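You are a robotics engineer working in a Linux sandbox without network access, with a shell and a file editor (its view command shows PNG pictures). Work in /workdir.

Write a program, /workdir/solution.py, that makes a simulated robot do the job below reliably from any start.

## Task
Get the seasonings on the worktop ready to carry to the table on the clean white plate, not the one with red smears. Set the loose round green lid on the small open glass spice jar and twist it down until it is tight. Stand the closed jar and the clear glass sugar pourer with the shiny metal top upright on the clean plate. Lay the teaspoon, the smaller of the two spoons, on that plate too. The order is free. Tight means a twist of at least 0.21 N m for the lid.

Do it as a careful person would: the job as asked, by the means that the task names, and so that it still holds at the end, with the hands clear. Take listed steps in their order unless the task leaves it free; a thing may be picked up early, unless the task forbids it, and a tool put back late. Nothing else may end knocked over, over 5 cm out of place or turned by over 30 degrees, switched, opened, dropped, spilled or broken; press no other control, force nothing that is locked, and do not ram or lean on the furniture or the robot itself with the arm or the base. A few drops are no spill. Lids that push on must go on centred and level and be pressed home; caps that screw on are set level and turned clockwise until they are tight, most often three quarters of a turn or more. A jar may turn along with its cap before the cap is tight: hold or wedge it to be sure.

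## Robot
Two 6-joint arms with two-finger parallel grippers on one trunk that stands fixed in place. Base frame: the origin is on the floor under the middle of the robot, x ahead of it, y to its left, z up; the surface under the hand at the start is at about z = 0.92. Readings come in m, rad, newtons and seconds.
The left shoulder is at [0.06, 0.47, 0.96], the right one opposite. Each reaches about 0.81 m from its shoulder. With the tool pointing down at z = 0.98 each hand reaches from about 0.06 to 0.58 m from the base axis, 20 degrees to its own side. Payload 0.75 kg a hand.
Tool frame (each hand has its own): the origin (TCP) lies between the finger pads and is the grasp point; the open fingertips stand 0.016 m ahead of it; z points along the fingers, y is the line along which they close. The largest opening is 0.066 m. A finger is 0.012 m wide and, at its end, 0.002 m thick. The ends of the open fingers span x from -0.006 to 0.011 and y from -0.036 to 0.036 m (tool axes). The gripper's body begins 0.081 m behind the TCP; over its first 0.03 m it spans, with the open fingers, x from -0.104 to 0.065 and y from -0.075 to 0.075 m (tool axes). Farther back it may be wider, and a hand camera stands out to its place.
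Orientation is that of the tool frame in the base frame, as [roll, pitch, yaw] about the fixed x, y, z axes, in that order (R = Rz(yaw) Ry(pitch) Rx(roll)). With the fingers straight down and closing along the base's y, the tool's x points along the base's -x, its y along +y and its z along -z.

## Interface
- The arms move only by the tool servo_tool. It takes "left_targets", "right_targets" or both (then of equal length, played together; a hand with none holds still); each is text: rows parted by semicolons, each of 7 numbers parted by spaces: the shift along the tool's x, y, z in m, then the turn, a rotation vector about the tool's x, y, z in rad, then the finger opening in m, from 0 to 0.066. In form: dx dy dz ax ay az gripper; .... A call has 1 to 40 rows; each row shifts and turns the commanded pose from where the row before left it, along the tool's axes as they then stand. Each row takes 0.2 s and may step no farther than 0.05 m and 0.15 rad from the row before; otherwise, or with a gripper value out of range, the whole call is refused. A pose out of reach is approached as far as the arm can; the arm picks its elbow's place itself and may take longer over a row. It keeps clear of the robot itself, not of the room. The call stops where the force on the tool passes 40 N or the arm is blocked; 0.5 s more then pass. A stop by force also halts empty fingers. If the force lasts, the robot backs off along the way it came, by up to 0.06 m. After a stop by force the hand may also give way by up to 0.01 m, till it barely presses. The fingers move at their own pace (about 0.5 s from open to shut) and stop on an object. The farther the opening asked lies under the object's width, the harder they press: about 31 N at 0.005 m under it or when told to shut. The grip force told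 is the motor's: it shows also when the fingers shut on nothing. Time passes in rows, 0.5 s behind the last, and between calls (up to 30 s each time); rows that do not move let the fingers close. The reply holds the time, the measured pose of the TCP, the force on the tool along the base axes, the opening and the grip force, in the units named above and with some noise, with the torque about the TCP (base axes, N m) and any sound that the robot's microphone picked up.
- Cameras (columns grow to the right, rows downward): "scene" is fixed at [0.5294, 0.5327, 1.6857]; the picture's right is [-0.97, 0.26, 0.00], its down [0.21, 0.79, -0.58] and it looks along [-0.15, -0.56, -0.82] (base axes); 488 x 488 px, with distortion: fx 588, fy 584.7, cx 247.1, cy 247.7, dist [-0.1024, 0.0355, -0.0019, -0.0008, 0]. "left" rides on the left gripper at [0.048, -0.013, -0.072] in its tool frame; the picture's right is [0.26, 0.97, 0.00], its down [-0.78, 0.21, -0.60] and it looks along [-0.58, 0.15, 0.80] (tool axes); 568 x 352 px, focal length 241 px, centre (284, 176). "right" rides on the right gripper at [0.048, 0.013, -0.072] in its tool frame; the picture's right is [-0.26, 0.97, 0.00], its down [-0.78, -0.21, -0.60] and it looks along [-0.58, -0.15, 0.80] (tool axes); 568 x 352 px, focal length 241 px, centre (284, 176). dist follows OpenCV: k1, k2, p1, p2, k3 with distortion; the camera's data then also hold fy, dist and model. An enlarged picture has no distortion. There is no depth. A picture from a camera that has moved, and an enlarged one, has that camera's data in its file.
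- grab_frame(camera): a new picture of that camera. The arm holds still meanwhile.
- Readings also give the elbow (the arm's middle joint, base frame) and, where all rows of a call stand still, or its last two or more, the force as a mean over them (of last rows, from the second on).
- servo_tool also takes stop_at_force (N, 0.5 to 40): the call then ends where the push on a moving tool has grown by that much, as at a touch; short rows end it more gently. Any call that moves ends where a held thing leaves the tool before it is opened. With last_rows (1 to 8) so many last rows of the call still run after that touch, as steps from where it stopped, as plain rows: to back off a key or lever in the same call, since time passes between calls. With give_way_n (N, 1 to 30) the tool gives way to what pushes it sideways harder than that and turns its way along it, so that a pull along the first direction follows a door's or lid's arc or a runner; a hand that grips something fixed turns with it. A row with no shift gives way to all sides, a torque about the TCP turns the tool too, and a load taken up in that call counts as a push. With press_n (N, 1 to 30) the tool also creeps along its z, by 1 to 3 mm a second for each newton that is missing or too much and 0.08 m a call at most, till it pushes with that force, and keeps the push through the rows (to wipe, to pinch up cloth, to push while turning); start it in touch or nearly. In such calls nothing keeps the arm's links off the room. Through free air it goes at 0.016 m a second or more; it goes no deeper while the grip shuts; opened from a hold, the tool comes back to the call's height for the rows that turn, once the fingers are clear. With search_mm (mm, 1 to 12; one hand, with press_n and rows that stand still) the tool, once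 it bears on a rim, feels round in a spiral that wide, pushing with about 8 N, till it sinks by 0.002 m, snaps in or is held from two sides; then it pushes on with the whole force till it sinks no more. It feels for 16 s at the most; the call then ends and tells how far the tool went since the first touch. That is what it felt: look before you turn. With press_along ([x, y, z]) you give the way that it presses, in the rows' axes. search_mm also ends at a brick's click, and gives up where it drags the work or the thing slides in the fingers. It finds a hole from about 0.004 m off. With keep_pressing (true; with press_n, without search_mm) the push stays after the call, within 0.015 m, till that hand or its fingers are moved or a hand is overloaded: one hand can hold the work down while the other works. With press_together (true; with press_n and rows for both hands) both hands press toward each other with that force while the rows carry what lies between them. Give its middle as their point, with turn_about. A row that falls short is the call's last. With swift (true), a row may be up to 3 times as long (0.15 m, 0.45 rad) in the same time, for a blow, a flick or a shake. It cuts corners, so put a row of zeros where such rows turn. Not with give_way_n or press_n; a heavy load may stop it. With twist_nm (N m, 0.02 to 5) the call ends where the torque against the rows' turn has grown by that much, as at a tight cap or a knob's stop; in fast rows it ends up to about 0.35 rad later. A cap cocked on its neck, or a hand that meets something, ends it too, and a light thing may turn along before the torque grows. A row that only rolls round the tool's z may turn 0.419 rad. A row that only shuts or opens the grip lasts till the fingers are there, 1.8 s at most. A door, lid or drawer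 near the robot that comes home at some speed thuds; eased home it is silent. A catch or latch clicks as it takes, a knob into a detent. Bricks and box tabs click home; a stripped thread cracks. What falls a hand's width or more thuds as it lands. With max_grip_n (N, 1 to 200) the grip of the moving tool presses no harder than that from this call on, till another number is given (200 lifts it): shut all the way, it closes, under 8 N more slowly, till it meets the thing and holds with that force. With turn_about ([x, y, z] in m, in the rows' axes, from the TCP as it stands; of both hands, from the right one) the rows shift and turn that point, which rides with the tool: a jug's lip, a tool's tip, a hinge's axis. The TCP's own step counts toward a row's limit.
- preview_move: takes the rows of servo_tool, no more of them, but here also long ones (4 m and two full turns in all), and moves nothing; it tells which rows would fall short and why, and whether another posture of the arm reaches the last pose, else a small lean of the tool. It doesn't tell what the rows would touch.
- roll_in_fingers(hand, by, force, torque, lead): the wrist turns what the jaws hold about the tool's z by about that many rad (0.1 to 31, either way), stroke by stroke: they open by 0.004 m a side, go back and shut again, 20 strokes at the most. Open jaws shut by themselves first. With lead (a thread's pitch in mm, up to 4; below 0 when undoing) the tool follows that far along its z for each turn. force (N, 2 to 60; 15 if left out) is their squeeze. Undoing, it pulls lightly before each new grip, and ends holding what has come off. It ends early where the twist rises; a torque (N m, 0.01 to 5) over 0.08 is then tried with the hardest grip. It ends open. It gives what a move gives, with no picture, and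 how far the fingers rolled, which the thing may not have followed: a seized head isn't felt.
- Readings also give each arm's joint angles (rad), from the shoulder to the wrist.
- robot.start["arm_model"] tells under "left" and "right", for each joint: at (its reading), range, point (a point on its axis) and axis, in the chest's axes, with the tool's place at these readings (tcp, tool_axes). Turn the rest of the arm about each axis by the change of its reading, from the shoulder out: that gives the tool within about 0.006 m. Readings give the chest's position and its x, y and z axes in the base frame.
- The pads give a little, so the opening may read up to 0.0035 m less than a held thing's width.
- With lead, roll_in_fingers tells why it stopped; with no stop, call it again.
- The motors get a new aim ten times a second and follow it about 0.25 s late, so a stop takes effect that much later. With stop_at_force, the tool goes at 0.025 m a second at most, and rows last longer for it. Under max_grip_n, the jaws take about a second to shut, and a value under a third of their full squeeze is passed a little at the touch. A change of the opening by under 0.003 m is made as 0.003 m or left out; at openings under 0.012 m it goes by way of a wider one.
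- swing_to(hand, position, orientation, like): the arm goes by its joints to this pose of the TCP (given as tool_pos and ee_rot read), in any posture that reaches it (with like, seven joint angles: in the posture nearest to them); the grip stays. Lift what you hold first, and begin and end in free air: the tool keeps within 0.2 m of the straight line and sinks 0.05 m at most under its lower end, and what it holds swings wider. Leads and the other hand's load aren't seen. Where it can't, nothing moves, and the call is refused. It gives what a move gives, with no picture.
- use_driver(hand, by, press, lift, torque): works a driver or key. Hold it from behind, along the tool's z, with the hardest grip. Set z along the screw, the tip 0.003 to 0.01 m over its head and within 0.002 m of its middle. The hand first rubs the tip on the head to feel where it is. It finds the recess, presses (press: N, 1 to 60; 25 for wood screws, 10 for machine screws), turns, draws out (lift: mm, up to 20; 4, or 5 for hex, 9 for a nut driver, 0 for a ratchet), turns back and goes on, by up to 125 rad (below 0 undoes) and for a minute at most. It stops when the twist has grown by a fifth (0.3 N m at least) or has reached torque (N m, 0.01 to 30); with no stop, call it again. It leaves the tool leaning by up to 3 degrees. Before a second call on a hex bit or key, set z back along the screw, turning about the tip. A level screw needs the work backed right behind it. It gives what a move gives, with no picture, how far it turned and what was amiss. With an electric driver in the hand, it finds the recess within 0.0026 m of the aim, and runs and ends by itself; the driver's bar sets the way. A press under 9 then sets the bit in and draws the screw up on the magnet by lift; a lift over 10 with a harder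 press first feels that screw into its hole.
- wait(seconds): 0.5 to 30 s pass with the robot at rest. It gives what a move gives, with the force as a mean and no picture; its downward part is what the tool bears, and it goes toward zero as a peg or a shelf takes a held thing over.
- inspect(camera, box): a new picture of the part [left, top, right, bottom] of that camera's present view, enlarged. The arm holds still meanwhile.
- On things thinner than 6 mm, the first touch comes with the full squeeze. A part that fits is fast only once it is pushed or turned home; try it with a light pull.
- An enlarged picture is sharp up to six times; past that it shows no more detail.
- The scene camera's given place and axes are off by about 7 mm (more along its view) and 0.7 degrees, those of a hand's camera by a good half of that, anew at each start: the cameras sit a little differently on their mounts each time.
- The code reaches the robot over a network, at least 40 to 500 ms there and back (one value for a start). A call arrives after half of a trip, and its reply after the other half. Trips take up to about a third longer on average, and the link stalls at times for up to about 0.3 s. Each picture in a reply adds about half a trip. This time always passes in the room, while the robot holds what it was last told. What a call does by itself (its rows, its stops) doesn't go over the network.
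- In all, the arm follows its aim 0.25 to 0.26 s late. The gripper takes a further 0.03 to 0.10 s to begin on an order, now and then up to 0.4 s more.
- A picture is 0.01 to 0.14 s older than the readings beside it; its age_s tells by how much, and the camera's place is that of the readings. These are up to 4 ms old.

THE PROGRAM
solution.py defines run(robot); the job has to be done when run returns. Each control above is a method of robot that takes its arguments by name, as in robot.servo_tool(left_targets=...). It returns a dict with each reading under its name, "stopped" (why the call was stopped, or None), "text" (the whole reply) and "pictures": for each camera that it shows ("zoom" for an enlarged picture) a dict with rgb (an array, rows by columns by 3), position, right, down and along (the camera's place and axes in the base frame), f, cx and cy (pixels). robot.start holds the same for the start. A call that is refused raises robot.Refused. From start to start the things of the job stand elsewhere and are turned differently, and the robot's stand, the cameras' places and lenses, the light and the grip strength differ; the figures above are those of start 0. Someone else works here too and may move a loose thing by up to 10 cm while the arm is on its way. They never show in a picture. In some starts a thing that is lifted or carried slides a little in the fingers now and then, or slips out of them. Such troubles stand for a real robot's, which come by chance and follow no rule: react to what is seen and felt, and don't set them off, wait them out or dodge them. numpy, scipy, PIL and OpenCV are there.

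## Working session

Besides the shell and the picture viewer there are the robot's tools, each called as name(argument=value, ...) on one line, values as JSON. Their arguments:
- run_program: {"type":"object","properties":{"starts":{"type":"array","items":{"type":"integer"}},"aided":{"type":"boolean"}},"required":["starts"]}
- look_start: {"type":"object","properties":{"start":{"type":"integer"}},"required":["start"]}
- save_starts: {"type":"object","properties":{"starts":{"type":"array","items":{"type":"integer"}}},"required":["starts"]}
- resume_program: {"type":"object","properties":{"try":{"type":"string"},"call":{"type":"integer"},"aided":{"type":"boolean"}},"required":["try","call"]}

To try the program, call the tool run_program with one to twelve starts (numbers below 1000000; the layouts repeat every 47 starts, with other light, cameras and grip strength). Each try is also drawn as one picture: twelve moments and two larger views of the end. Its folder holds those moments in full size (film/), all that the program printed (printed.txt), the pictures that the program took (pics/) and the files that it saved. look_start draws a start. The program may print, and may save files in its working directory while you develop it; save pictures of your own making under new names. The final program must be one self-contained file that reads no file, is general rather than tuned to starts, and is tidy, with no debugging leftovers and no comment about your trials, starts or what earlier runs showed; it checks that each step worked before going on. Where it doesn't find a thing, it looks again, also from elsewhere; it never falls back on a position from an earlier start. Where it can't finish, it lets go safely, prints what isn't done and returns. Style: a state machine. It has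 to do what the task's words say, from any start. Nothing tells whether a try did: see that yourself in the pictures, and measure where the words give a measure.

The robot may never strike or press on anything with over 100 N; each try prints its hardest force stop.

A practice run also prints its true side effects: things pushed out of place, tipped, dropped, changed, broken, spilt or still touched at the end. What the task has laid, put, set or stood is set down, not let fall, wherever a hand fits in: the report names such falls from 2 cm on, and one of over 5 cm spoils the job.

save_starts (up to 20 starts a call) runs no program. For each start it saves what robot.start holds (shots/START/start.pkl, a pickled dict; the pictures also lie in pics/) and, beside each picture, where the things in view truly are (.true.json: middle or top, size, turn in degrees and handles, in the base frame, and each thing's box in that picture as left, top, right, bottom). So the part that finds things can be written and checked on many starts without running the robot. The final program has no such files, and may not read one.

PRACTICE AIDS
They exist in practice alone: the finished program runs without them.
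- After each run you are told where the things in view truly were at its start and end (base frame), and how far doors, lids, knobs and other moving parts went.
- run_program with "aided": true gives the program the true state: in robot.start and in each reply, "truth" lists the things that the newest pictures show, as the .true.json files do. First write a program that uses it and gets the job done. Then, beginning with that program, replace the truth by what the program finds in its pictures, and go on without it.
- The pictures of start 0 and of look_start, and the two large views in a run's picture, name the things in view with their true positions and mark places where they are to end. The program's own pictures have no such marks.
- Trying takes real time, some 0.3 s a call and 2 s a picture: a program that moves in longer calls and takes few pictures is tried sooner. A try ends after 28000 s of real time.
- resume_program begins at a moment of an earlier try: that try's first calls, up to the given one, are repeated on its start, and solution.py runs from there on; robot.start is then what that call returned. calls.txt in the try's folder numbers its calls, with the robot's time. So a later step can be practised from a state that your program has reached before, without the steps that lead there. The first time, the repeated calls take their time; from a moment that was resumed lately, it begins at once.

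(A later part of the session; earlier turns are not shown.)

```bash
cd /workdir; cat src/c_cal.py src/d_find.py
```

```text
# ---------------------------------------------------------------- pictures

def blur(image, sigma):
    return cv2.GaussianBlur(image, (0, 0), sigma)


def sample(image, uv):
    """Bilinear values of an image at an array of pixel places; 0 outside."""
    flat = np.asarray(uv, np.float32).reshape(-1, 2)
    padded = np.zeros((-(-len(flat) // 1024) * 1024, 2), np.float32)
    padded[:len(flat)] = flat
    values = cv2.remap(image, padded.reshape(-1, 1024, 2), None, cv2.INTER_LINEAR)
    return values.reshape((-1,) + image.shape[2:])[:len(flat)].reshape(uv.shape[:-1] + image.shape[2:])


class Sheet:
    """A grid over the worktop: rows run along x, columns along y."""

    def __init__(self, step, x=(0.18, 0.82), y=(-0.56, 0.56)):
        self.step, self.origin = step, np.array([x[0], y[0]])
        self.shape = (round((x[1] - x[0]) / step), round((y[1] - y[0]) / step))

    def place(self, cells, height=0.0):
        xy = self.origin + self.step * np.asarray(cells, float)
        return np.concatenate([xy, np.full(xy.shape[:-1] + (1,), TABLE + height)], -1)

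    def points(self, height=0.0):
        return self.place(np.moveaxis(np.indices(self.shape), 0, -1), height)

    def cells(self, points):
        return (np.asarray(points)[..., :2] - self.origin) / self.step


def ramp(x, zero, one):
    return np.clip((x - zero) / (one - zero), 0, 1)


class View:
    """A picture, the place from which it was truly taken, and what its colours suggest."""

    def __init__(self, owner, picture, hidden=(), enlarged=False):
        self.owner, self.joints, self.rgb, self.enlarged = owner, owner.joints, np.asarray(picture["rgb"]), enlarged
        self.lens = np.array([[picture["f"], 0, picture["cx"]],
                              [0, picture.get("fy", picture["f"]), picture["cy"]], [0, 0, 1]])
        if picture.get("dist") is not None:
            self.rgb = cv2.undistort(self.rgb, self.lens, np.array(picture["dist"]))
        u, _, vt = np.linalg.svd(np.array([picture["right"], picture["down"], picture["along"]]).T)
        self.mount = np.linalg.inv(owner.tool_at(self.joints, 0 * owner.errors)) @ pose(picture["position"], u @ vt)
        self.slack = np.zeros(6)
        self.update()
        self.clear = np.ones(self.rgb.shape[:2], np.float32)
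        self.clear = self.without(hidden).clear
        self.read_colours()

    def in_tool(self, errors):
        return pose(self.mount[:3, 3] + errors[6:9], rot(errors[9:12]) @ self.mount[:3, :3])

    def model(self, errors):
        return self.owner.tool_at(self.joints, errors) @ self.in_tool(errors)

    def update(self):
        frame = self.model(self.owner.errors)
        self.eye, self.axes = frame[:3, 3] + self.slack[:3], rot(self.slack[3:]) @ frame[:3, :3]

    def box_round(self, points):
        """The part of the picture in which this view's camera now sees some points."""
        view = copy.copy(self)
        view.joints = self.owner.joints
        view.update()
        pixels, size = view.project(points), np.array(self.clear.shape[::-1])
        low = np.clip(pixels.min(0), 0, size - 80)
        return [int(v) for v in (*low, *np.clip(pixels.max(0), low + 80, size))]

    def without(self, bodies):
        """This view, less the parts of the picture that bodies with these corners cover."""
        view = copy.copy(self)
        view.clear = self.clear.copy()
        for corners in bodies:
            ahead = corners[(corners - self.eye) @ self.axes[:, 2] > 0.006]
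            if len(ahead):
                hull = cv2.convexHull(self.project(ahead).astype(np.int32))
                cv2.fillConvexPoly(view.clear, hull, 0)
                cv2.polylines(view.clear, [hull], True, 0, 7)
        return view

    def project(self, points):
        q = (np.asarray(points) - self.eye) @ (self.axes @ self.lens.T)
        return np.where(q[..., 2:] > 0.005, q[..., :2] / np.maximum(q[..., 2:], 0.005), -1000.0)

    def from_above(self, image, sheet, height=0.0):
        """The image as it falls on a level plane, on the sheet's grid."""
        plane = np.array([[0, sheet.step, sheet.origin[0]], [sheet.step, 0, sheet.origin[1]],
                          [0, 0, TABLE + height]])
        plane[:, 2] -= self.eye
        ahead = (np.arange(sheet.shape[0])[:, None] * (self.axes[:, 2] @ plane[:, 1])
                 + np.arange(sheet.shape[1]) * (self.axes[:, 2] @ plane[:, 0]) > -self.axes[:, 2] @ plane[:, 2])
        return ahead * cv2.warpPerspective(image, self.lens @ self.axes.T @ plane, sheet.shape[::-1],
                                           flags=cv2.INTER_LINEAR | cv2.WARP_INVERSE_MAP)

    def on_worktop(self):
        """The pixels that look at the middle of the worktop."""
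        rows, columns = np.indices(self.clear.shape)
        rays = np.dstack([columns, rows, np.ones_like(rows)]) @ (self.axes @ np.linalg.inv(self.lens)).T
        hits = self.eye[:2] + rays[..., :2] * (TABLE - self.eye[2]) / np.minimum(rays[..., 2:], -0.001)
        return (abs(hits - [0.5, 0]) < [0.22, 0.5]).all(2)

    def showing(self, colour, floor):
        """The rating for a colour; on the white plate, steel and sugar show by their texture instead."""
        return self.colours["busy" if colour == "grey" and floor > 0.004 else colour]

    def read_colours(self):
        """Rates each pixel from 0 to 1 for the colours of the job, with the wood as the colour standard."""
        red, light, blue = np.moveaxis(np.log(blur(self.rgb.astype(np.float32), 0.8) + 4), 2, 0)
        warm, green = red - blue, light - 0.67 * red - 0.33 * blue
        wood = (warm > 0.22) & (warm < 0.8) & (abs(green + 0.03) < 0.1) & (light > 4.3) & (self.clear > 0)
        wood &= self.on_worktop()
        if wood.mean() > 0.08:
            self.owner.wood = [float(np.median(x[wood])) for x in (warm, green, light)]
        warm, green, light = warm / self.owner.wood[0], green - self.owner.wood[1], light - self.owner.wood[2]
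        plain = ramp(abs(green - 0.01), 0.15, 0.07)
        pale = plain * ramp(warm, 0.85, 0.25) * ramp(warm, -0.7, -0.4)
        white = pale * ramp(cv2.morphologyEx(light, cv2.MORPH_OPEN, np.ones((7, 7))), 0.1, 0.35)
        olive = ramp(green, 0.07, 0.19) * ramp(green, 0.48, 0.38) * ramp(warm, 0.2, 0.5) * ramp(warm, 2.0, 1.5)
        edges = ramp(cv2.morphologyEx(light, cv2.MORPH_GRADIENT, np.ones((3, 3))), 0.1, 0.3)
        self.colours = {
            "busy": cv2.morphologyEx(edges, cv2.MORPH_CLOSE, cv2.getStructuringElement(cv2.MORPH_ELLIPSE, (7, 7))),
            "wood": plain * ramp(warm, 0.5, 0.75) * ramp(warm, 1.9, 1.5) * ramp(light, -0.9, -0.6),
            "white": white, "pale": pale, "grey": pale - white, "olive": olive,
            "jar": np.minimum(olive + pale * ramp(light, -0.15, 0.1), 1),
            "blue": ramp(warm, -0.3, -0.7),
            "green": ramp(green, 0.12, 0.5) * ramp(warm, -0.9, -0.6) * ramp(warm, 0.9, 0.6)}


# ---------------------------------------------------------------- self-calibration

GRAIN = Sheet(0.001)
SLACK_SPREAD = np.array([0.0002] * 3 + [0.0006] * 3)
# From coarse to fine: the grain's scales (mm), how far to search across and along it (mm), the matches' noise.
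GRAIN_STAGES = [((2, 8), (36, 64), 0.003), ((2, 8), (10, 30), 0.001), ((1, 4), (4, 12), 0.0005), ((1, 4), (3, 8), 0.0003)]
FINGER_OUTLINE = np.array([[0.0164, -0.004], [0.0098, 0.016], [-0.0008, 0.016], [-0.004, -0.004]])


def grain(view, fine, coarse):
    """The wood's grain between two scales (mm) as seen from above, and where it shows."""
    shown = view.from_above(view.colours["wood"] * view.clear, GRAIN) > 0.5
    near = np.zeros(GRAIN.shape, np.uint8)
    drop = view.eye[2] - TABLE
    cv2.circle(near, GRAIN.cells(view.eye).astype(int)[::-1].tolist(), int(min(2.5 * drop, 0.002 * view.lens[0, 0]) / GRAIN.step), 1, -1)
    mask = cv2.erode(near & shown, np.ones((7, 7), np.uint8)).astype(np.float32)
    grey = np.log(view.from_above(view.rgb[..., 1:].sum(2).astype(np.float32), GRAIN) + 10) * mask
    band = blur(grey, fine) / (blur(mask, fine) + 1e-4) - blur(grey, coarse) / (blur(mask, coarse) + 1e-4)
    band *= mask
    size = (6 * coarse + 1,) * 2
    return band / np.sqrt(cv2.blur(band * band, size) / (cv2.blur(mask, size) + 1e-4) + 1e-5), mask


def match_grain(first, second, reach, half=24):
    """Cells of one grain picture, their places in another, and how well those are fixed along y."""
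    (a, mask_a), (b, mask_b) = first, second
    shared = cv2.blur(mask_a * mask_b, (2 * half, 2 * half))
    ri, rj = half + reach[0], half + reach[1]
    found = []
    for i, j in np.argwhere(shared[ri:-ri:28, rj:-rj:28] > 0.6) * 28 + (ri, rj):
        r = cv2.matchTemplate(b[i - ri:i + ri, j - rj:j + rj], a[i - half:i + half, j - half:j + half],
                              cv2.TM_CCOEFF_NORMED)
        m, n = np.unravel_index(r.argmax(), r.shape)
        if r[m, n] < 0.55 or m in (0, len(r) - 1):
            continue
        bend_x = 2 * r[m, n] - r[m - 1, n] - r[m + 1, n] + 1e-9
        bend_y, dn = 0.0, 0.0
        if 2 <= n < r.shape[1] - 2:
            bend_y = (2 * r[m, n] - r[m, n - 2] - r[m, n + 2]) / 4 + 1e-9
            dn = (r[m, n + 2] - r[m, n - 2]) / (8 * bend_y)
        dm = (r[m + 1, n] - r[m - 1, n]) / (2 * bend_x)
        found.append((i, j, i + m + dm - reach[0], j + n + dn - reach[1], min(bend_y / bend_x, 1) ** 0.5))
    return np.array(found).reshape(-1, 5)


def hit_table(view, rays):
    """Where rays of a camera meet the worktop, and how that changes with the camera's pose."""
    d = rays @ view.axes.T
    d *= (TABLE - view.eye[2]) / d[:, 2:]
    by_shift = np.eye(3)[:2] - (d[:, :2] / d[:, 2:])[:, :, None] * UP
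    return (view.eye + d)[:, :2], np.concatenate([by_shift, np.cross(d[:, None], by_shift)], 2)


def finger_pixels(view, mount, corners, opening):
    """Pixels of points (tool x, z) on the inner faces of the two fingers."""
    points = np.array([[[x, s * opening / 2, z] for x, z in corners] for s in (-1, 1)])
    q = (points - mount[..., None, None, :3, 3]) @ (mount[..., None, :3, :3] @ view.lens.T)
    return q[..., :2] / q[..., 2:]


def find_fingertips(views):
    """Pixels of the open fingertips, which stand still in a hand's pictures while all else moves."""
    view = views[0]
    light = np.mean([np.minimum(v.rgb.max(2), 130) for v in views], 0).astype(np.float32)
    light = blur(light, 0.8)
    best = view.mount
    for step, gap in ((0.0016, 3.0), (0.0005, 1.5), (0.00015, 1.2)):
        mounts = np.array([shifted(best, step * np.array(s)) for s in itertools.product(range(-7, 8), repeat=3)])
        corners = finger_pixels(view, mounts, FINGER_OUTLINE, OPEN)
        edges = np.diff(corners, axis=2)
        normals = edges[..., ::-1] * np.array([[[1, -1]], [[-1, 1]]]) / np.linalg.norm(edges, axis=-1, keepdims=True)
        along = corners[:, :, :-1] + edges * np.linspace(0.1, 0.9, 9).reshape(-1, 1, 1, 1, 1)
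        contrast = sample(light, along + gap * normals) - sample(light, along - gap * normals)
        best = mounts[contrast.sum((0, 2, 3)).argmax()]
    return finger_pixels(view, best, FINGER_OUTLINE[1:3], OPEN).mean(1)


def adjust(views, pairs, tips, noise):
    """One robust least-squares step on the arms' joint and camera errors; gives the share of good matches."""
    owners = list(dict.fromkeys(view.owner for view in views))
    size = len(ERROR_SPREAD)
    own = {owner: slice(size * k, size * (k + 1)) for k, owner in enumerate(owners)}
    start = size * len(owners)
    state = np.concatenate([owner.errors for owner in owners] + [view.slack for view in views])
    weight = np.concatenate([owner.spread for owner in owners] + [SLACK_SPREAD] * len(views)) ** -2
    normal, gradient = np.diag(weight), -weight * state
    chains = np.zeros((len(views), 6, len(state)))
    for i, view in enumerate(views):
        chains[i, :, own[view.owner]] = jacobian(view.model, view.owner.errors)
        chains[i, :, start + 6 * i:start + 6 * i + 6] = np.eye(6)
    good = []
    for (i, j), (rays_i, rays_j, firm) in pairs.items():
        (a, by_i), (b, by_j) = hit_table(views[i], rays_i), hit_table(views[j], rays_j)
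        w = np.c_[np.ones(len(firm)), firm] / noise
        good += list(abs(a - b)[:, 0] < 3 * noise)
        w /= np.sqrt(1 + ((a - b) * w) ** 2)
        rows = (by_i * w[..., None]).reshape(-1, 6) @ chains[i] - (by_j * w[..., None]).reshape(-1, 6) @ chains[j]
        normal += rows.T @ rows
        gradient -= rows.T @ ((a - b) * w).ravel()
    for arm in tips:
        view = next(v for v in views if v.owner is arm)
        miss = np.array([(finger_pixels(view, view.in_tool(arm.errors + e), FINGER_OUTLINE[1:3], OPEN).mean(1)
                          - tips[arm]).ravel() for e in np.r_[np.zeros((1, size)), 1e-5 * np.eye(size)]]) / 0.7
        rows = (miss[1:] - miss[0]).T / 1e-5
        normal[own[arm], own[arm]] += rows.T @ rows
        gradient[own[arm]] -= rows.T @ miss[0]
    state += np.linalg.solve(normal, gradient)
    for owner in owners:
        owner.errors = state[own[owner]]
    for view, slack in zip(views, state[start:].reshape(-1, 6)):
        view.slack = slack
        view.update()
    return np.mean(good) if good else 0.0


def align(views, tips, stages):
    """Finds the errors of joints and camera mounts that make the wood's grain agree in the views."""
    share = 0.0
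    for scales, reach, noise in stages:
        layers = [grain(view, *scales) for view in views]
        pairs = {}
        for i, j in itertools.combinations(range(len(views)), 2):
            found = match_grain(layers[i], layers[j], reach)
            if len(found) > 3:
                pairs[i, j] = ((GRAIN.place(found[:, :2]) - views[i].eye) @ views[i].axes,
                               (GRAIN.place(found[:, 2:4]) - views[j].eye) @ views[j].axes, found[:, 4])
        for _ in range(8):
            share = adjust(views, pairs, tips, noise)
    return share


def calibrate(views, arms):
    """Calibrates each arm by itself, then all cameras together; tells whether the outcome is believable."""
    tips = {}
    for arm in arms:
        own = [view for view in views if view.owner is arm and not view.enlarged]
        tips[arm] = find_fingertips(own)
        align(own, {arm: tips[arm]}, GRAIN_STAGES[:3])
    for view in views:
        view.update()
    share = align(views, tips, GRAIN_STAGES)
    return share > 0.8 and all(max(abs(arm.errors / arm.spread)) < 4.5 for arm in arms)


# ---------------------------------------------------------------- finding the things

# The things as parts: colour, share in the score, and shape (of round parts: radius, lowest and highest point).
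PARTS = {
    "plate": [("white", 1.0, (0.1, 0.02, 0.02))],
    "lid": [("green", 1.0, (0.0193, 0.0, 0.018))],
    "jar": [("jar", 0.42, (0.0205, 0.002, 0.073)), ("olive", 0.58, (0.0195, 0.057, 0.073))],
    "closed jar": [("green", 0.58, (0.0193, 0.087, 0.105)), ("olive", 0.42, (0.0195, 0.057, 0.073))],
    "pourer": [("grey", 0.73, (0.031, 0.003, 0.032)), ("pale", 0.27, (0.028, 0.092, 0.102))],
    "spoon": [("grey", 0.57, "handle"), ("grey", 0.43, "bowl")],
}
# The teaspoon from the end of its handle to the tip of its bowl: place along it, half width, height.
SPOON = np.array([[-0.065, 0.0045, 0.002], [-0.053, 0.0045, 0.0025], [-0.04, 0.004, 0.004], [-0.027, 0.0037, 0.006],
                  [-0.014, 0.0032, 0.009], [-0.001, 0.0026, 0.0115], [0.012, 0.002, 0.013], [0.028, 0.008, 0.01],
                  [0.037, 0.013, 0.009], [0.047, 0.0145, 0.009], [0.057, 0.013, 0.009], [0.066, 0.008, 0.009]])
SPOON_PARTS = {"handle": slice(0, 7), "bowl": slice(7, 12)}
# A colour that each thing shows, whichever way it is seen, at a height over its middle.
CUES = {"plate": ("white", 0.01), "lid": ("green", 0.009), "jar": ("olive", 0.062), "pourer": ("grey", 0.018),
        "closed jar": ("green", 0.096), "spoon": ("grey", 0.009)}
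SURE = {"plate": 0.4, "lid": 0.4, "jar": 0.3, "pourer": 0.3, "spoon": 0.25}
SEARCH = Sheet(0.004, y=(-0.5, 0.5))


def round_outline(radius, low, high, places, eye, gap):
    """Points just inside and just outside the outline of upright cylinders, as an eye sees them."""
    offset = eye[:2] - places[:, :2]
    limit = np.arccos(np.minimum(radius / np.linalg.norm(offset, axis=1, keepdims=True), 1))
    count, levels = (15, 0) if high == low else (7, 2 if high - low < radius else 4)
    arc = np.linspace(-0.9, 0.9, count)
    front, back = arc * limit, np.pi + arc * (np.pi - limit)
    angles = np.c_[front if eye[2] > low else back, back if eye[2] > high else front, np.tile([-1, 1], levels) * limit]
    angles += np.arctan2(offset[:, 1:], offset[:, :1])
    heights = np.r_[[low] * count, [high] * count, np.repeat(np.linspace(low, high, levels + 2)[1:-1], 2)]
    lift = np.r_[[-0.6] * count, [0.6] * count, [0] * 2 * levels] * (high > low)
    return [np.stack([places[:, :1] + (radius + g) * np.cos(angles), places[:, 1:2] + (radius + g) * np.sin(angles),
                      np.broadcast_to(heights + g * lift, angles.shape)], -1) for g in (-gap, gap)]


def spoon_outline(part, places, gap):
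    """Points just inside and just outside the outline of the spoon's handle or bowl."""
    rows, tip = SPOON[SPOON_PARTS[part]], (-0.069 if part == "handle" else 0.07)
    c, s, sides = np.cos(places[:, 2:]), np.sin(places[:, 2:]), []
    for g in (-gap, gap):
        half = np.maximum(rows[:, 1] + g, 0)
        along, across = np.r_[rows[:, 0], rows[:, 0], [tip + np.sign(tip) * g] * 2], np.r_[half, -half, 0.001, -0.001]
        heights = np.interp(along, SPOON[:, 0], SPOON[:, 2])
        sides.append(np.stack([places[:, :1] + c * along - s * across, places[:, 1:2] + s * along + c * across,
                               np.broadcast_to(heights, (len(places), len(heights)))], -1))
    return sides


def match(name, places, views, gap, floor=0.0):
    """How well a thing's outline fits the pictures at each place (x, y, turn), and how much of it they show."""
    base, weights = (TABLE + floor) * UP, np.array([part[1] for part in PARTS[name]])
    total, seen = np.zeros((2, len(weights), len(places)))
    for k, (colour, _, shape) in enumerate(PARTS[name]):
        outline = spoon_outline(shape, places, gap) if name == "spoon" else None
        for view in views:
            inner, outer = (view.project(points + base)
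                            for points in outline or round_outline(*shape, places, view.eye - base, gap))
            distance = np.linalg.norm(view.eye - base - places * [1, 1, 0], axis=1)
            shown = sample(view.clear, inner) * sample(view.clear, outer)
            shown *= np.minimum(0.001 * view.lens[0, 0] / distance[:, None], 1.7) ** 2
            step = sample(view.showing(colour, floor), inner) - sample(view.showing(colour, floor), outer)
            total[k] += (shown * step).mean(1)
            seen[k] += shown.mean(1)
    return weights @ (total / (seen + 0.1)), weights @ seen


def refine(name, place, views, floor=0.0):
    turns = (-1, 0, 1) if name == "spoon" else (0,)
    moves = np.array(list(itertools.product((-1, 0, 1), (-1, 0, 1), turns))) * [1, 1, 20]
    for step, gap in ((0.003, 0.005), (0.0015, 0.003), (0.0007, 0.002), (0.0003, 0.0015)):
        for _ in range(5):
            best = moves[match(name, place + step * moves, views, gap, floor)[0].argmax()]
            place = place + step * best
            if not best.any():
                break
    return place


def find(name, views, near, within, floor=0.0):
    """Up to three places (x, y, turn) where a thing might be, no farther than `within` from a point."""
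    colour, height = CUES[name]
    seen = sum(v.from_above(v.clear, SEARCH, floor + height) for v in views)
    cue = sum(v.from_above(v.showing(colour, floor) * v.clear, SEARCH, floor + height) for v in views) / (seen + 0.2)
    if name == "plate":
        cue = cv2.blur(cue * np.minimum(seen, 1), (31, 31)) / (cv2.blur(np.minimum(seen, 1), (31, 31)) + 0.1)
    cells = cue > 0.4
    if name == "spoon":
        spots = blur(cue, 2) - blur(cue, 5)
        cells = (spots > 0.1) & (spots == ndimage.maximum_filter(spots, 3))
    places = SEARCH.place(np.argwhere(cells)) * [1, 1, 0]
    if name == "spoon":
        # The cue marks the bowl; try the handle all round it.
        turns = np.arange(0, 2 * np.pi, 0.07)
        places = (places[:, None] + np.c_[-0.047 * np.cos(turns), -0.047 * np.sin(turns), turns]).reshape(-1, 3)
    places = places[np.linalg.norm(places[:, :2] - near[:2], axis=1) < within]
    found = []
    scores = match(name, places, views, 0.006, floor)[0] if len(places) else np.zeros(0)
    while len(found) < 3 and len(places):
        found.append(places[scores.argmax()])
        others = np.linalg.norm(places[:, :2] - found[-1][:2], axis=1) > 0.025
        places, scores = places[others], scores[others]
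    return found


def fit_lid(place, views, floors):
    """The score, place and height of the lid's lower edge that suit the pictures best, for a lid near a place."""
    places = place + 0.001 * np.array(list(itertools.product(range(-6, 7), range(-6, 7), [0])))
    unlikely = (np.linalg.norm(places - place, axis=1) / 0.015) ** 2
    scores = np.array([match("lid", places, views, 0.002, floor)[0] - unlikely for floor in floors])
    i, j = np.unravel_index(scores.argmax(), scores.shape)
    return scores[i, j], places[j], floors[i]
```

```bash
cd /workdir; cat src/e_plan.py
```

```text
# ---------------------------------------------------------------- the scene

# Round things as stacks of cylinders: radius, top.
BODIES = {"plate": [(0.1, 0.02)], "lid": [(0.0193, 0.018)], "jar": [(0.0215, 0.083), (0.0193, 0.104)],
          "pourer": [(0.034, 0.1), (0.024, 0.117), (0.0135, 0.135)]}
LOW_THINGS = ("plate", "lid", "spoon")
PLATE_PROFILE = ([0.054, 0.1, 0.101], [0.007, 0.02, 0.0])
# Clutter counts as tall, but for the shallow blue dish.
CLUTTER_TOPS = np.array([0.1, 0.036])
LID_SEAT = 0.089


def cylinders(name, frame):
    """A thing with its foot in this pose, as upright cylinders: x, y, radius, top."""
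    if name == "spoon":
        along = apply(frame, SPOON[:, :1] * [1, 0, 0])
        return np.c_[along[:, :2], SPOON[:, 1] + 0.002, along[:, 2] + SPOON[:, 2] + 0.002]
    return np.array([[*frame[:2, 3], radius, frame[2, 3] + top] for radius, top in BODIES[name]])


def skin(name, frame):
    """Points all round a thing, from its foot to its top."""
    ring = np.array([heading(a) for a in np.linspace(0, 2 * np.pi, 4 if name == "spoon" else 16, endpoint=False)])
    return np.concatenate([[x, y, z] + radius * ring for x, y, radius, top in cylinders(name, frame)
                           for z in (frame[2, 3], top)])


class Scene:
    """Where the things of the job are, and what else stands on the worktop."""

    def __init__(self):
        self.places, self.capped = {}, False
        self.edge = 0.25
        self.crowding = np.zeros(SEARCH.shape + (2,), np.float32)

    def chart(self, views):
        """Takes whatever isn't bare wood, nor a thing of the job, for clutter."""
        views = [view.without([skin(name, self.frame(name)) for name in self.places]) for view in views]
        seen = sum(v.from_above(v.clear, SEARCH) for v in views)
        wood = sum(v.from_above(v.clear * v.colours["wood"], SEARCH) for v in views)
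        rows = wood.sum(1) / (seen.sum(1) + 1)
        front = max(range(8, 50), key=lambda i: rows[i:i + 6].min() - rows[i - 3:i].min())
        self.edge = SEARCH.place([front, 0])[0]
        taken = (wood < 0.7 * seen) & (seen > 1.5)
        taken[:front + 3] = False
        for x, y, radius, _ in self.solids():
            taken &= np.linalg.norm(SEARCH.points()[..., :2] - [x, y], axis=2) > radius + 0.015
        taken = ndimage.binary_opening(taken, np.ones((3, 3)))
        blue = sum(v.from_above(v.clear * v.colours["blue"], SEARCH, 0.022) for v in views) > 0.4 * seen + 0.5
        blue = ndimage.binary_closing(ndimage.binary_opening(blue, np.ones((2, 2))), np.ones((13, 13)))
        shallow = ndimage.distance_transform_edt(~blue) < 4.5
        tall = ndimage.binary_opening(taken & ~shallow, np.ones((3, 3)))
        for k, cells in enumerate((tall, taken)):
            self.crowding[..., k] = np.maximum(0.2 - SEARCH.step * (ndimage.distance_transform_edt(~cells) - 1), 0)

    def looks(self, name):
        return "closed jar" if name == "jar" and self.capped else name

    def off_plate_centre(self, place):
        return np.linalg.norm(place[..., :2] - self.places["plate"][:2], axis=-1)

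    def on_plate(self, name):
        """Whether the spoon lies within the plate's rim, or a round thing stands on its flat middle."""
        if name not in self.places or "plate" not in self.places:
            return False
        parts = cylinders(name, self.frame(name))
        limit = 0.102 if name == "spoon" else PLATE_PROFILE[0][0] + 0.75 * parts[0, 2]
        return (self.off_plate_centre(parts) + parts[:, 2]).max() < limit

    def shift(self, name, place):
        """Notes a thing's new place; the plate takes along what is on it."""
        if name == "plate":
            for other in list(filter(self.on_plate, self.places)):
                self.places[other] = self.places[other] + place - self.places["plate"]
        self.places[name] = place

    def floor(self, name, place):
        """How high over the worktop a thing's foot rests at a place."""
        if name == "plate" or "plate" not in self.places:
            return 0.0
        if name == "spoon":
            feet = self.off_plate_centre(place + np.outer([-0.065, 0.047], heading(place[2])))
        else:
            feet = abs(self.off_plate_centre(place) + np.array([-1, 1]) * BODIES[name][0][0])
        return np.interp(feet, *PLATE_PROFILE).mean()

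    def frame(self, name, place=None):
        place = self.places[name] if place is None else place
        return pose([place[0], place[1], TABLE + self.floor(name, place)], rot_z(place[2]))

    def solids(self, skip=()):
        return np.concatenate([cylinders(name, self.frame(name)) for name in self.places if name not in skip]
                              + [[[0, 0, 0, 0]]])

    def gap(self, points, solids):
        """The least distance from points to these cylinders or to the clutter."""
        points = points.reshape(-1, 3)
        points = points[points[:, 2] < TABLE + 0.2]
        if not len(points):
            return 0.1
        side = np.c_[np.hypot(points[:, :1] - solids[:, 0], points[:, 1:2] - solids[:, 1]) - solids[:, 2],
                     0.2 - sample(self.crowding, SEARCH.cells(points)[:, ::-1])]
        over = points[:, 2:] - np.r_[solids[:, 3], TABLE + CLUTTER_TOPS]
        return np.hypot(np.maximum(side, 0), np.maximum(over, 0)).min()


# ---------------------------------------------------------------- planning

def box_points(spans):
    axes = [np.linspace(low, high, int((high - low) / 0.022) + 2) for low, high in spans]
    return np.array(list(itertools.product(*axes)))


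HAND_POINTS = np.concatenate([box_points(box) for box in HAND_BOXES])


def finger_points(opening):
    return np.array([[x, side * (opening / 2 + y), 0.016 - back] for back in np.linspace(0, 0.08, 8) for side in (-1, 1)
                     for x in (-0.001 - 0.16 * back, 0.01 + 0.33 * back) for y in (0, 0.002 + 0.42 * back)])


def hold(point, pad, pitch, tilt=0.0, turn=0.0):
    """The tool's pose, in a thing's own axes, that brings a point between the pads to a point of the thing."""
    axes = rot([tilt, 0, 0]) @ tool_axes(turn, pitch)
    return pose(np.array(point) - axes @ pad, axes)


# The ways to hold each thing, with a cost for the less safe ones.
HOLDS = {
    "spoon": [(hold([-0.003, 0, 0.0105 + 0.03 * tilt ** 2], [0.0045, 0, 0.009], pitch, tilt, turn), pitch + 60 * tilt ** 2)
              for pitch in (0, 0.25, 0.5, 0.7) for tilt in (0, -0.15, 0.15, -0.3, 0.3) for turn in (0, np.pi)],
    "lid": [(hold([0, 0, 0.011], [0.0045, 0, 0.007], pitch), pitch) for pitch in (0, 0.25, 0.5, 0.65)],
    "jar": [(hold([0, 0, height], [0.0045, 0, 0.004], pitch), abs(pitch - 0.75))
            for height, pitch in ((0.07, 0.25), (0.064, 0.5), (0.06, 0.75), (0.06, 0.9), (0.06, 1.05))],
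    "pourer": [(hold([0, 0, 0.1245 + min(0.012 / np.cos(pitch), 0.0075 / np.sin(pitch))], [0.0045, 0, 0.004], pitch),
                abs(pitch - 0.8)) for pitch in (0.5, 0.65, 0.8, 0.95, 1.1)],
}
CAP_HOLD = hold([0, 0, 0.005], [0, 0, 0.016], 0.0)
STEADY_HOLD = hold([0, 0, 0.068], [0.0045, 0, 0.006], 1.5)
OPENINGS = {"spoon": 0.026, "lid": 0.054, "jar": OPEN, "pourer": 0.056}
LIFT = 0.016
TOO_COSTLY = 25.0
RELAY_REACH = {"spoon": 0.56, "jar": 0.66, "pourer": 0.66}


def risk(gap):
    return np.exp((0.01 - gap) / 0.005) if gap > 0.002 else np.inf


def strain(arm, tool):
    """A cost for poses near the end of an arm's reach or with its forearm rolled far."""
    q = arm.solve(tool, 0.02)
    return np.inf if q is None else 0.25 * q[3] ** 2 + 0.02 * q[5] ** 2 + np.exp((0.74 - q[2]) / 0.1)


def above(arm, tool):
    """A pose over this one, and nearer to the shoulder if need be, with all of the hand higher than the things."""
    lowest = apply(tool, np.r_[HAND_POINTS, finger_points(OPEN)])[:, 2].min()
    for back in np.arange(0, 0.25, 0.02):
        high = shifted(tool, max(TABLE + 0.17 - lowest, 0) * UP - back * heading(arm.azimuth(tool[:3, 3])))
        if arm.solve(high, 0.04) is not None:
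            return high
    return None


def stand_off(tool):
    """The pose from which the hand has its last look at a thing, and to which it first withdraws."""
    return shifted(tool, 0.015 * UP - 0.045 * tool[:3, 2])


def between(a, b, count):
    step = difference(b, a)
    return [pose(a[:3, 3] + s * step[:3], rot(s * step[3:]) @ a[:3, :3]) for s in np.linspace(0, 1, count)]


class Move:
    """A plan to carry a thing: the arm, its hold, the two places, and the tool's poses on the way."""

    def __init__(self, cost, name=None, arm=None, grasp=None, start=None, goal=None, way=None):
        self.cost, self.name, self.arm, self.grasp = cost, name, arm, grasp
        self.start, self.goal, self.way = start, goal, way


class Planner:
    """Picks grasps and ways that keep a hand, and what it carries, clear of all else."""

    def __init__(self, scene, name):
        self.scene, self.name = scene, name
        self.others, self.tall = scene.solids([name]), scene.solids((name,) + LOW_THINGS)
        self.low = scene.solids([name, "jar", "pourer"])
        self.loose = scene.solids([name, "plate"])
        self.fingers = finger_points(OPENINGS[name])

    def hand_gap(self, tools, on_plate=False):
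        body = np.array([apply(tool, HAND_POINTS) for tool in tools])
        fingers = np.array([apply(tool, self.fingers) for tool in tools])
        return min(self.scene.gap(body, self.others), body[..., 2].min() - TABLE + 0.005,
                   self.scene.gap(fingers, self.loose if on_plate else self.others))

    def reach_cost(self, arm, place, grasp, bound=np.inf):
        """The cost of bringing the open hand down to a thing at a place, or up from it."""
        frame = self.scene.frame(self.name, place)
        tool = frame @ grasp
        cost = max(strain(arm, tool), strain(arm, shifted(tool, LIFT * UP)))
        if cost < bound:
            near = stand_off(tool)
            high = above(arm, near)
            if high is None or arm.solve(near) is None:
                return np.inf
            tools = between(tool, near, 4)[:-1] + between(near, high, 5)
            cost += risk(self.hand_gap(tools, frame[2, 3] > TABLE))
        return cost

    def turned(self, arm, place, grasp):
        """A place with each turn that is worth trying: round things can be taken from any side."""
        if self.name == "spoon":
            return [place]
        wide = 2.0 if grasp[2, 2] < -0.99 else 1.0
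        return [np.r_[place[:2], arm.azimuth(place) + turn] for turn in wide * np.linspace(-1, 1, 9)]

    def best_reaches(self, arm, goals, grasp, count):
        """The cheapest few of (cost, place) for reaching the goals with a grasp."""
        best = []
        for place, extra in sorted(goals, key=lambda goal: goal[1]):
            bound = best[-1][0] if len(best) == count else TOO_COSTLY
            if extra > bound:
                break
            options = [(extra + self.reach_cost(arm, p, grasp, bound - extra), p) for p in self.turned(arm, place, grasp)]
            best = sorted(best + [min(options, key=lambda o: o[0])], key=lambda o: o[0])[:count]
        return [option for option in best if option[0] < TOO_COSTLY]

    def carry(self, arm, start, goal, grasp, bend):
        """A low way, bent sideways by `bend`, for carrying the thing: its cost and the tool's poses."""
        line = goal[:2] - start[:2]
        length = np.linalg.norm(line) + 1e-6
        lean = np.arctan2(-grasp[1, 0], -grasp[0, 0])
        turns = [wrap(p[2] + lean - arm.azimuth(p)) for p in (start, goal)]
        shares = np.linspace(0, 1, int(max(length / 0.015, abs(turns[1] - turns[0]) / 0.2)) + 2)
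        route = (start[:2] + np.outer(shares, line)
                 + np.outer(bend * np.sin(np.pi * shares), [-line[1], line[0]]) / length)
        frames = [pose([*xy, TABLE], rot_z(arm.azimuth(xy) + turn - lean))
                  for xy, turn in zip(route, np.interp(shares, [0, 1], turns))]
        skins = np.array([skin(self.name, frame) for frame in frames])
        over = np.hypot(skins[..., :1] - self.low[:, 0], skins[..., 1:2] - self.low[:, 1]).min(1) < self.low[:, 2] + 0.012
        ground = np.where(over, self.low[:, 3] - TABLE, 0).max(1)
        heights = LIFT + (ground - 0.6 * np.linalg.norm(route[:, None] - route, axis=2)).max(1)
        heights = np.maximum(heights, 0.03 * (self.name in LOW_THINGS))
        way = [shifted(frame, height * UP) @ grasp for frame, height in zip(frames, heights)]
        cost = max(strain(arm, tool) for tool in way) + length + 4 * abs(bend)
        cost += 30 * max(self.scene.edge + 0.03 - route[:, 0].min(), 0)
        if cost < np.inf:
            cost += risk(min(self.hand_gap(way), self.scene.gap(skins + heights[:, None, None] * UP, self.tall)))
        return cost, way

    def deliver(self, arm, start, grasp, ends, cost=0.0, bound=TOO_COSTLY):
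        """The best move of a thing that is held at `start` to one of the ends (cost, place)."""
        best = Move(bound)
        for put_cost, goal in ends:
            for bend in (0, 0.03, -0.03, 0.06, -0.06, 0.1, -0.1, 0.15, -0.15):
                if cost + put_cost + 4 * abs(bend) < best.cost:
                    carry_cost, way = self.carry(arm, start, goal, grasp, bend)
                    if cost + put_cost + carry_cost < best.cost:
                        best = Move(cost + put_cost + carry_cost, self.name, arm, grasp, start, goal, way)
        return best

    def picks(self, arms, holds):
        """All that can take the thing where it is, as (cost, arm, number of the hold, place), the cheapest first."""
        picks = [(extra + self.reach_cost(arm, place, grasp), arm, k, place)
                 for arm in arms for k, (grasp, extra) in enumerate(holds)
                 for place in self.turned(arm, self.scene.places[self.name], grasp)]
        return sorted((pick for pick in picks if pick[0] < TOO_COSTLY), key=lambda pick: pick[0])

    def move(self, arms, goals, bound=TOO_COSTLY):
        """The best move of the thing to one of the goals (place, cost); its arm is None if there is none."""
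        best, ends, holds = Move(bound), {}, HOLDS[self.name]
        least = min([extra for _, extra in goals], default=np.inf)
        for cost, arm, k, place in self.picks(arms, holds)[:30]:
            if cost + least < best.cost:
                if (arm, k) not in ends:
                    ends[arm, k] = self.best_reaches(arm, goals, holds[k][0], 3)
                move = self.deliver(arm, place, holds[k][0], ends[arm, k], cost, best.cost)
                best = move if move.arm else best
        return best


def plate_goals(scene, name):
    """Places on the plate for a thing, with costs, that leave room for those still to come."""
    centre = scene.places["plate"] * [1, 1, 0]
    if name == "spoon":
        # Its bowl points to the jar's side, as the jar is the slimmer neighbour.
        return [(centre + 0.047 * heading(np.pi + side) + (side + turn) * UP, abs(side - 0.2) + 0.6 * (turn < 0))
                for side in np.linspace(-0.8, 1.0, 10) for turn in (np.pi / 2, -np.pi / 2)]
    spots = {}
    for thing in ("jar", "pourer"):
        radius = BODIES[thing][0][0]
        places = np.array([centre + (reach - radius) * heading(a) for reach in (0.05, 0.055, 0.06, 0.065)
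                           for a in np.linspace(0, 2 * np.pi, 24, endpoint=False)])
        solids = scene.solids(["plate", "jar", "pourer"] if name == "jar" else ["plate", "pourer"])
        gaps = (np.linalg.norm(places[:, None, :2] - solids[:, :2], axis=2) - solids[:, 2]).min(1) - radius
        slope = np.maximum(scene.off_plate_centre(places) + radius - PLATE_PROFILE[0][0], 0) / radius
        spots[thing] = places, np.array([risk(gap + 0.002) for gap in gaps]) + 6 * slope ** 2
    places, costs = spots[name]
    if name == "jar":
        others, other_costs = spots["pourer"]
        gaps = np.linalg.norm(places[:, None] - others, axis=2) - BODIES["jar"][0][0] - BODIES["pourer"][0][0]
        other_costs = other_costs + 25 * np.linalg.norm(others[:, :2] - scene.places["pourer"][:2], axis=1)
        costs = costs + (np.vectorize(risk, otypes=[float])(gaps) + other_costs - other_costs.min()).min(1)
    return [(place, cost) for place, cost in zip(places, costs) if cost < costs.min() + 2]


def free_spots(scene, name):
    """Places on the bare worktop for a thing, with a cost for near neighbours and for the worktop's edge."""
    spots, solids = [], scene.solids([name])
    for x, y in itertools.product(scene.edge + np.arange(0.05, 0.28, 0.025), np.arange(-0.35, 0.16, 0.025)):
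        place = np.array([x, y, 0.0])
        radius = 0.07 if name == "spoon" else BODIES[name][0][0]
        gap = scene.gap(place + TABLE * UP, solids) - radius
        if gap > 0.015:
            spots.append((place, 0.02 / gap + 0.04 / (x - scene.edge)))
    return spots


def steady_cost(scene, left, place):
    """The cost of the left hand's level hold on the jar at a place, and the tool's pose for it."""
    tool = scene.frame("jar", np.r_[place[:2], left.azimuth(place)]) @ STEADY_HOLD
    if strain(left, tool) == np.inf:
        return np.inf, tool
    near = stand_off(tool)
    tools = between(tool, near, 3) + between(near, shifted(near, 0.15 * UP), 6)
    points = np.array([apply(t, np.r_[HAND_POINTS, finger_points(OPEN)]) for t in tools])
    return strain(left, tool) + risk(scene.gap(points, scene.solids(["jar"]))), tool


def work_cost(scene, left, right, place):
    """How well a place suits the jar while the left hand steadies it and the right one screws the lid on."""
    top = pose([place[0], place[1], TABLE + LID_SEAT], rot_z(right.azimuth(place))) @ CAP_HOLD
    cost = strain(right, shifted(top, 0.03 * UP))
    if cost < np.inf:
        solids = scene.solids(["jar"])
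        sweep = np.array([apply(top @ pose(axes=rot_z(a)), finger_points(OPEN)) for a in np.linspace(0, np.pi, 7)])
        cost += risk(scene.gap(sweep, solids) - 0.005) + steady_cost(scene, left, place)[0]
        if "lid" in scene.places:
            to_lid = (scene.places["lid"] - place) * [1, 1, 0]
            cost += risk(np.linalg.norm(to_lid) - 0.07) + risk(0.03 + to_lid @ heading(left.azimuth(place)))
        cost += strain(left, scene.frame("jar", np.r_[place[:2], left.azimuth(place)]) @ HOLDS["jar"][3][0])
    return cost + 0.04 / max(place[0] - scene.edge, 0.001)


def relay_spots(scene, left, name):
    """Free places from which the left hand can take a thing easily."""
    spots = []
    for place, cost in free_spots(scene, name):
        far = left.reach(place) - RELAY_REACH[name]
        turns = left.azimuth(place) + np.arange(8) * np.pi / 4 if name == "spoon" else [0.0]
        spots += [(place + turn * UP, cost + np.exp(far / 0.05) + (name == "spoon") * abs(np.sin(turn - turns[0])))
                  for turn in turns if far < 0.02]
    return spots


def spots_apart(scene, name, neighbour, least):
    """Free places for a thing that lie at least so far from its neighbour."""
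    spots = [(place, cost, np.linalg.norm((place - scene.places[neighbour])[:2])) for place, cost in free_spots(scene, name)]
    return [(place, cost + 0.2 / distance) for place, cost, distance in spots if distance > least]


def lid_spots(scene, right):
    """Free places to the right of the jar where the right hand can take the lid from straight above."""
    return [(place, cost + 5 * abs(right.reach(place) - 0.42)) for place, cost in free_spots(scene, "lid")
            if right.reach(place) < 0.52 and place[1] < min(scene.places["jar"][1] - 0.1, -0.2)]
```

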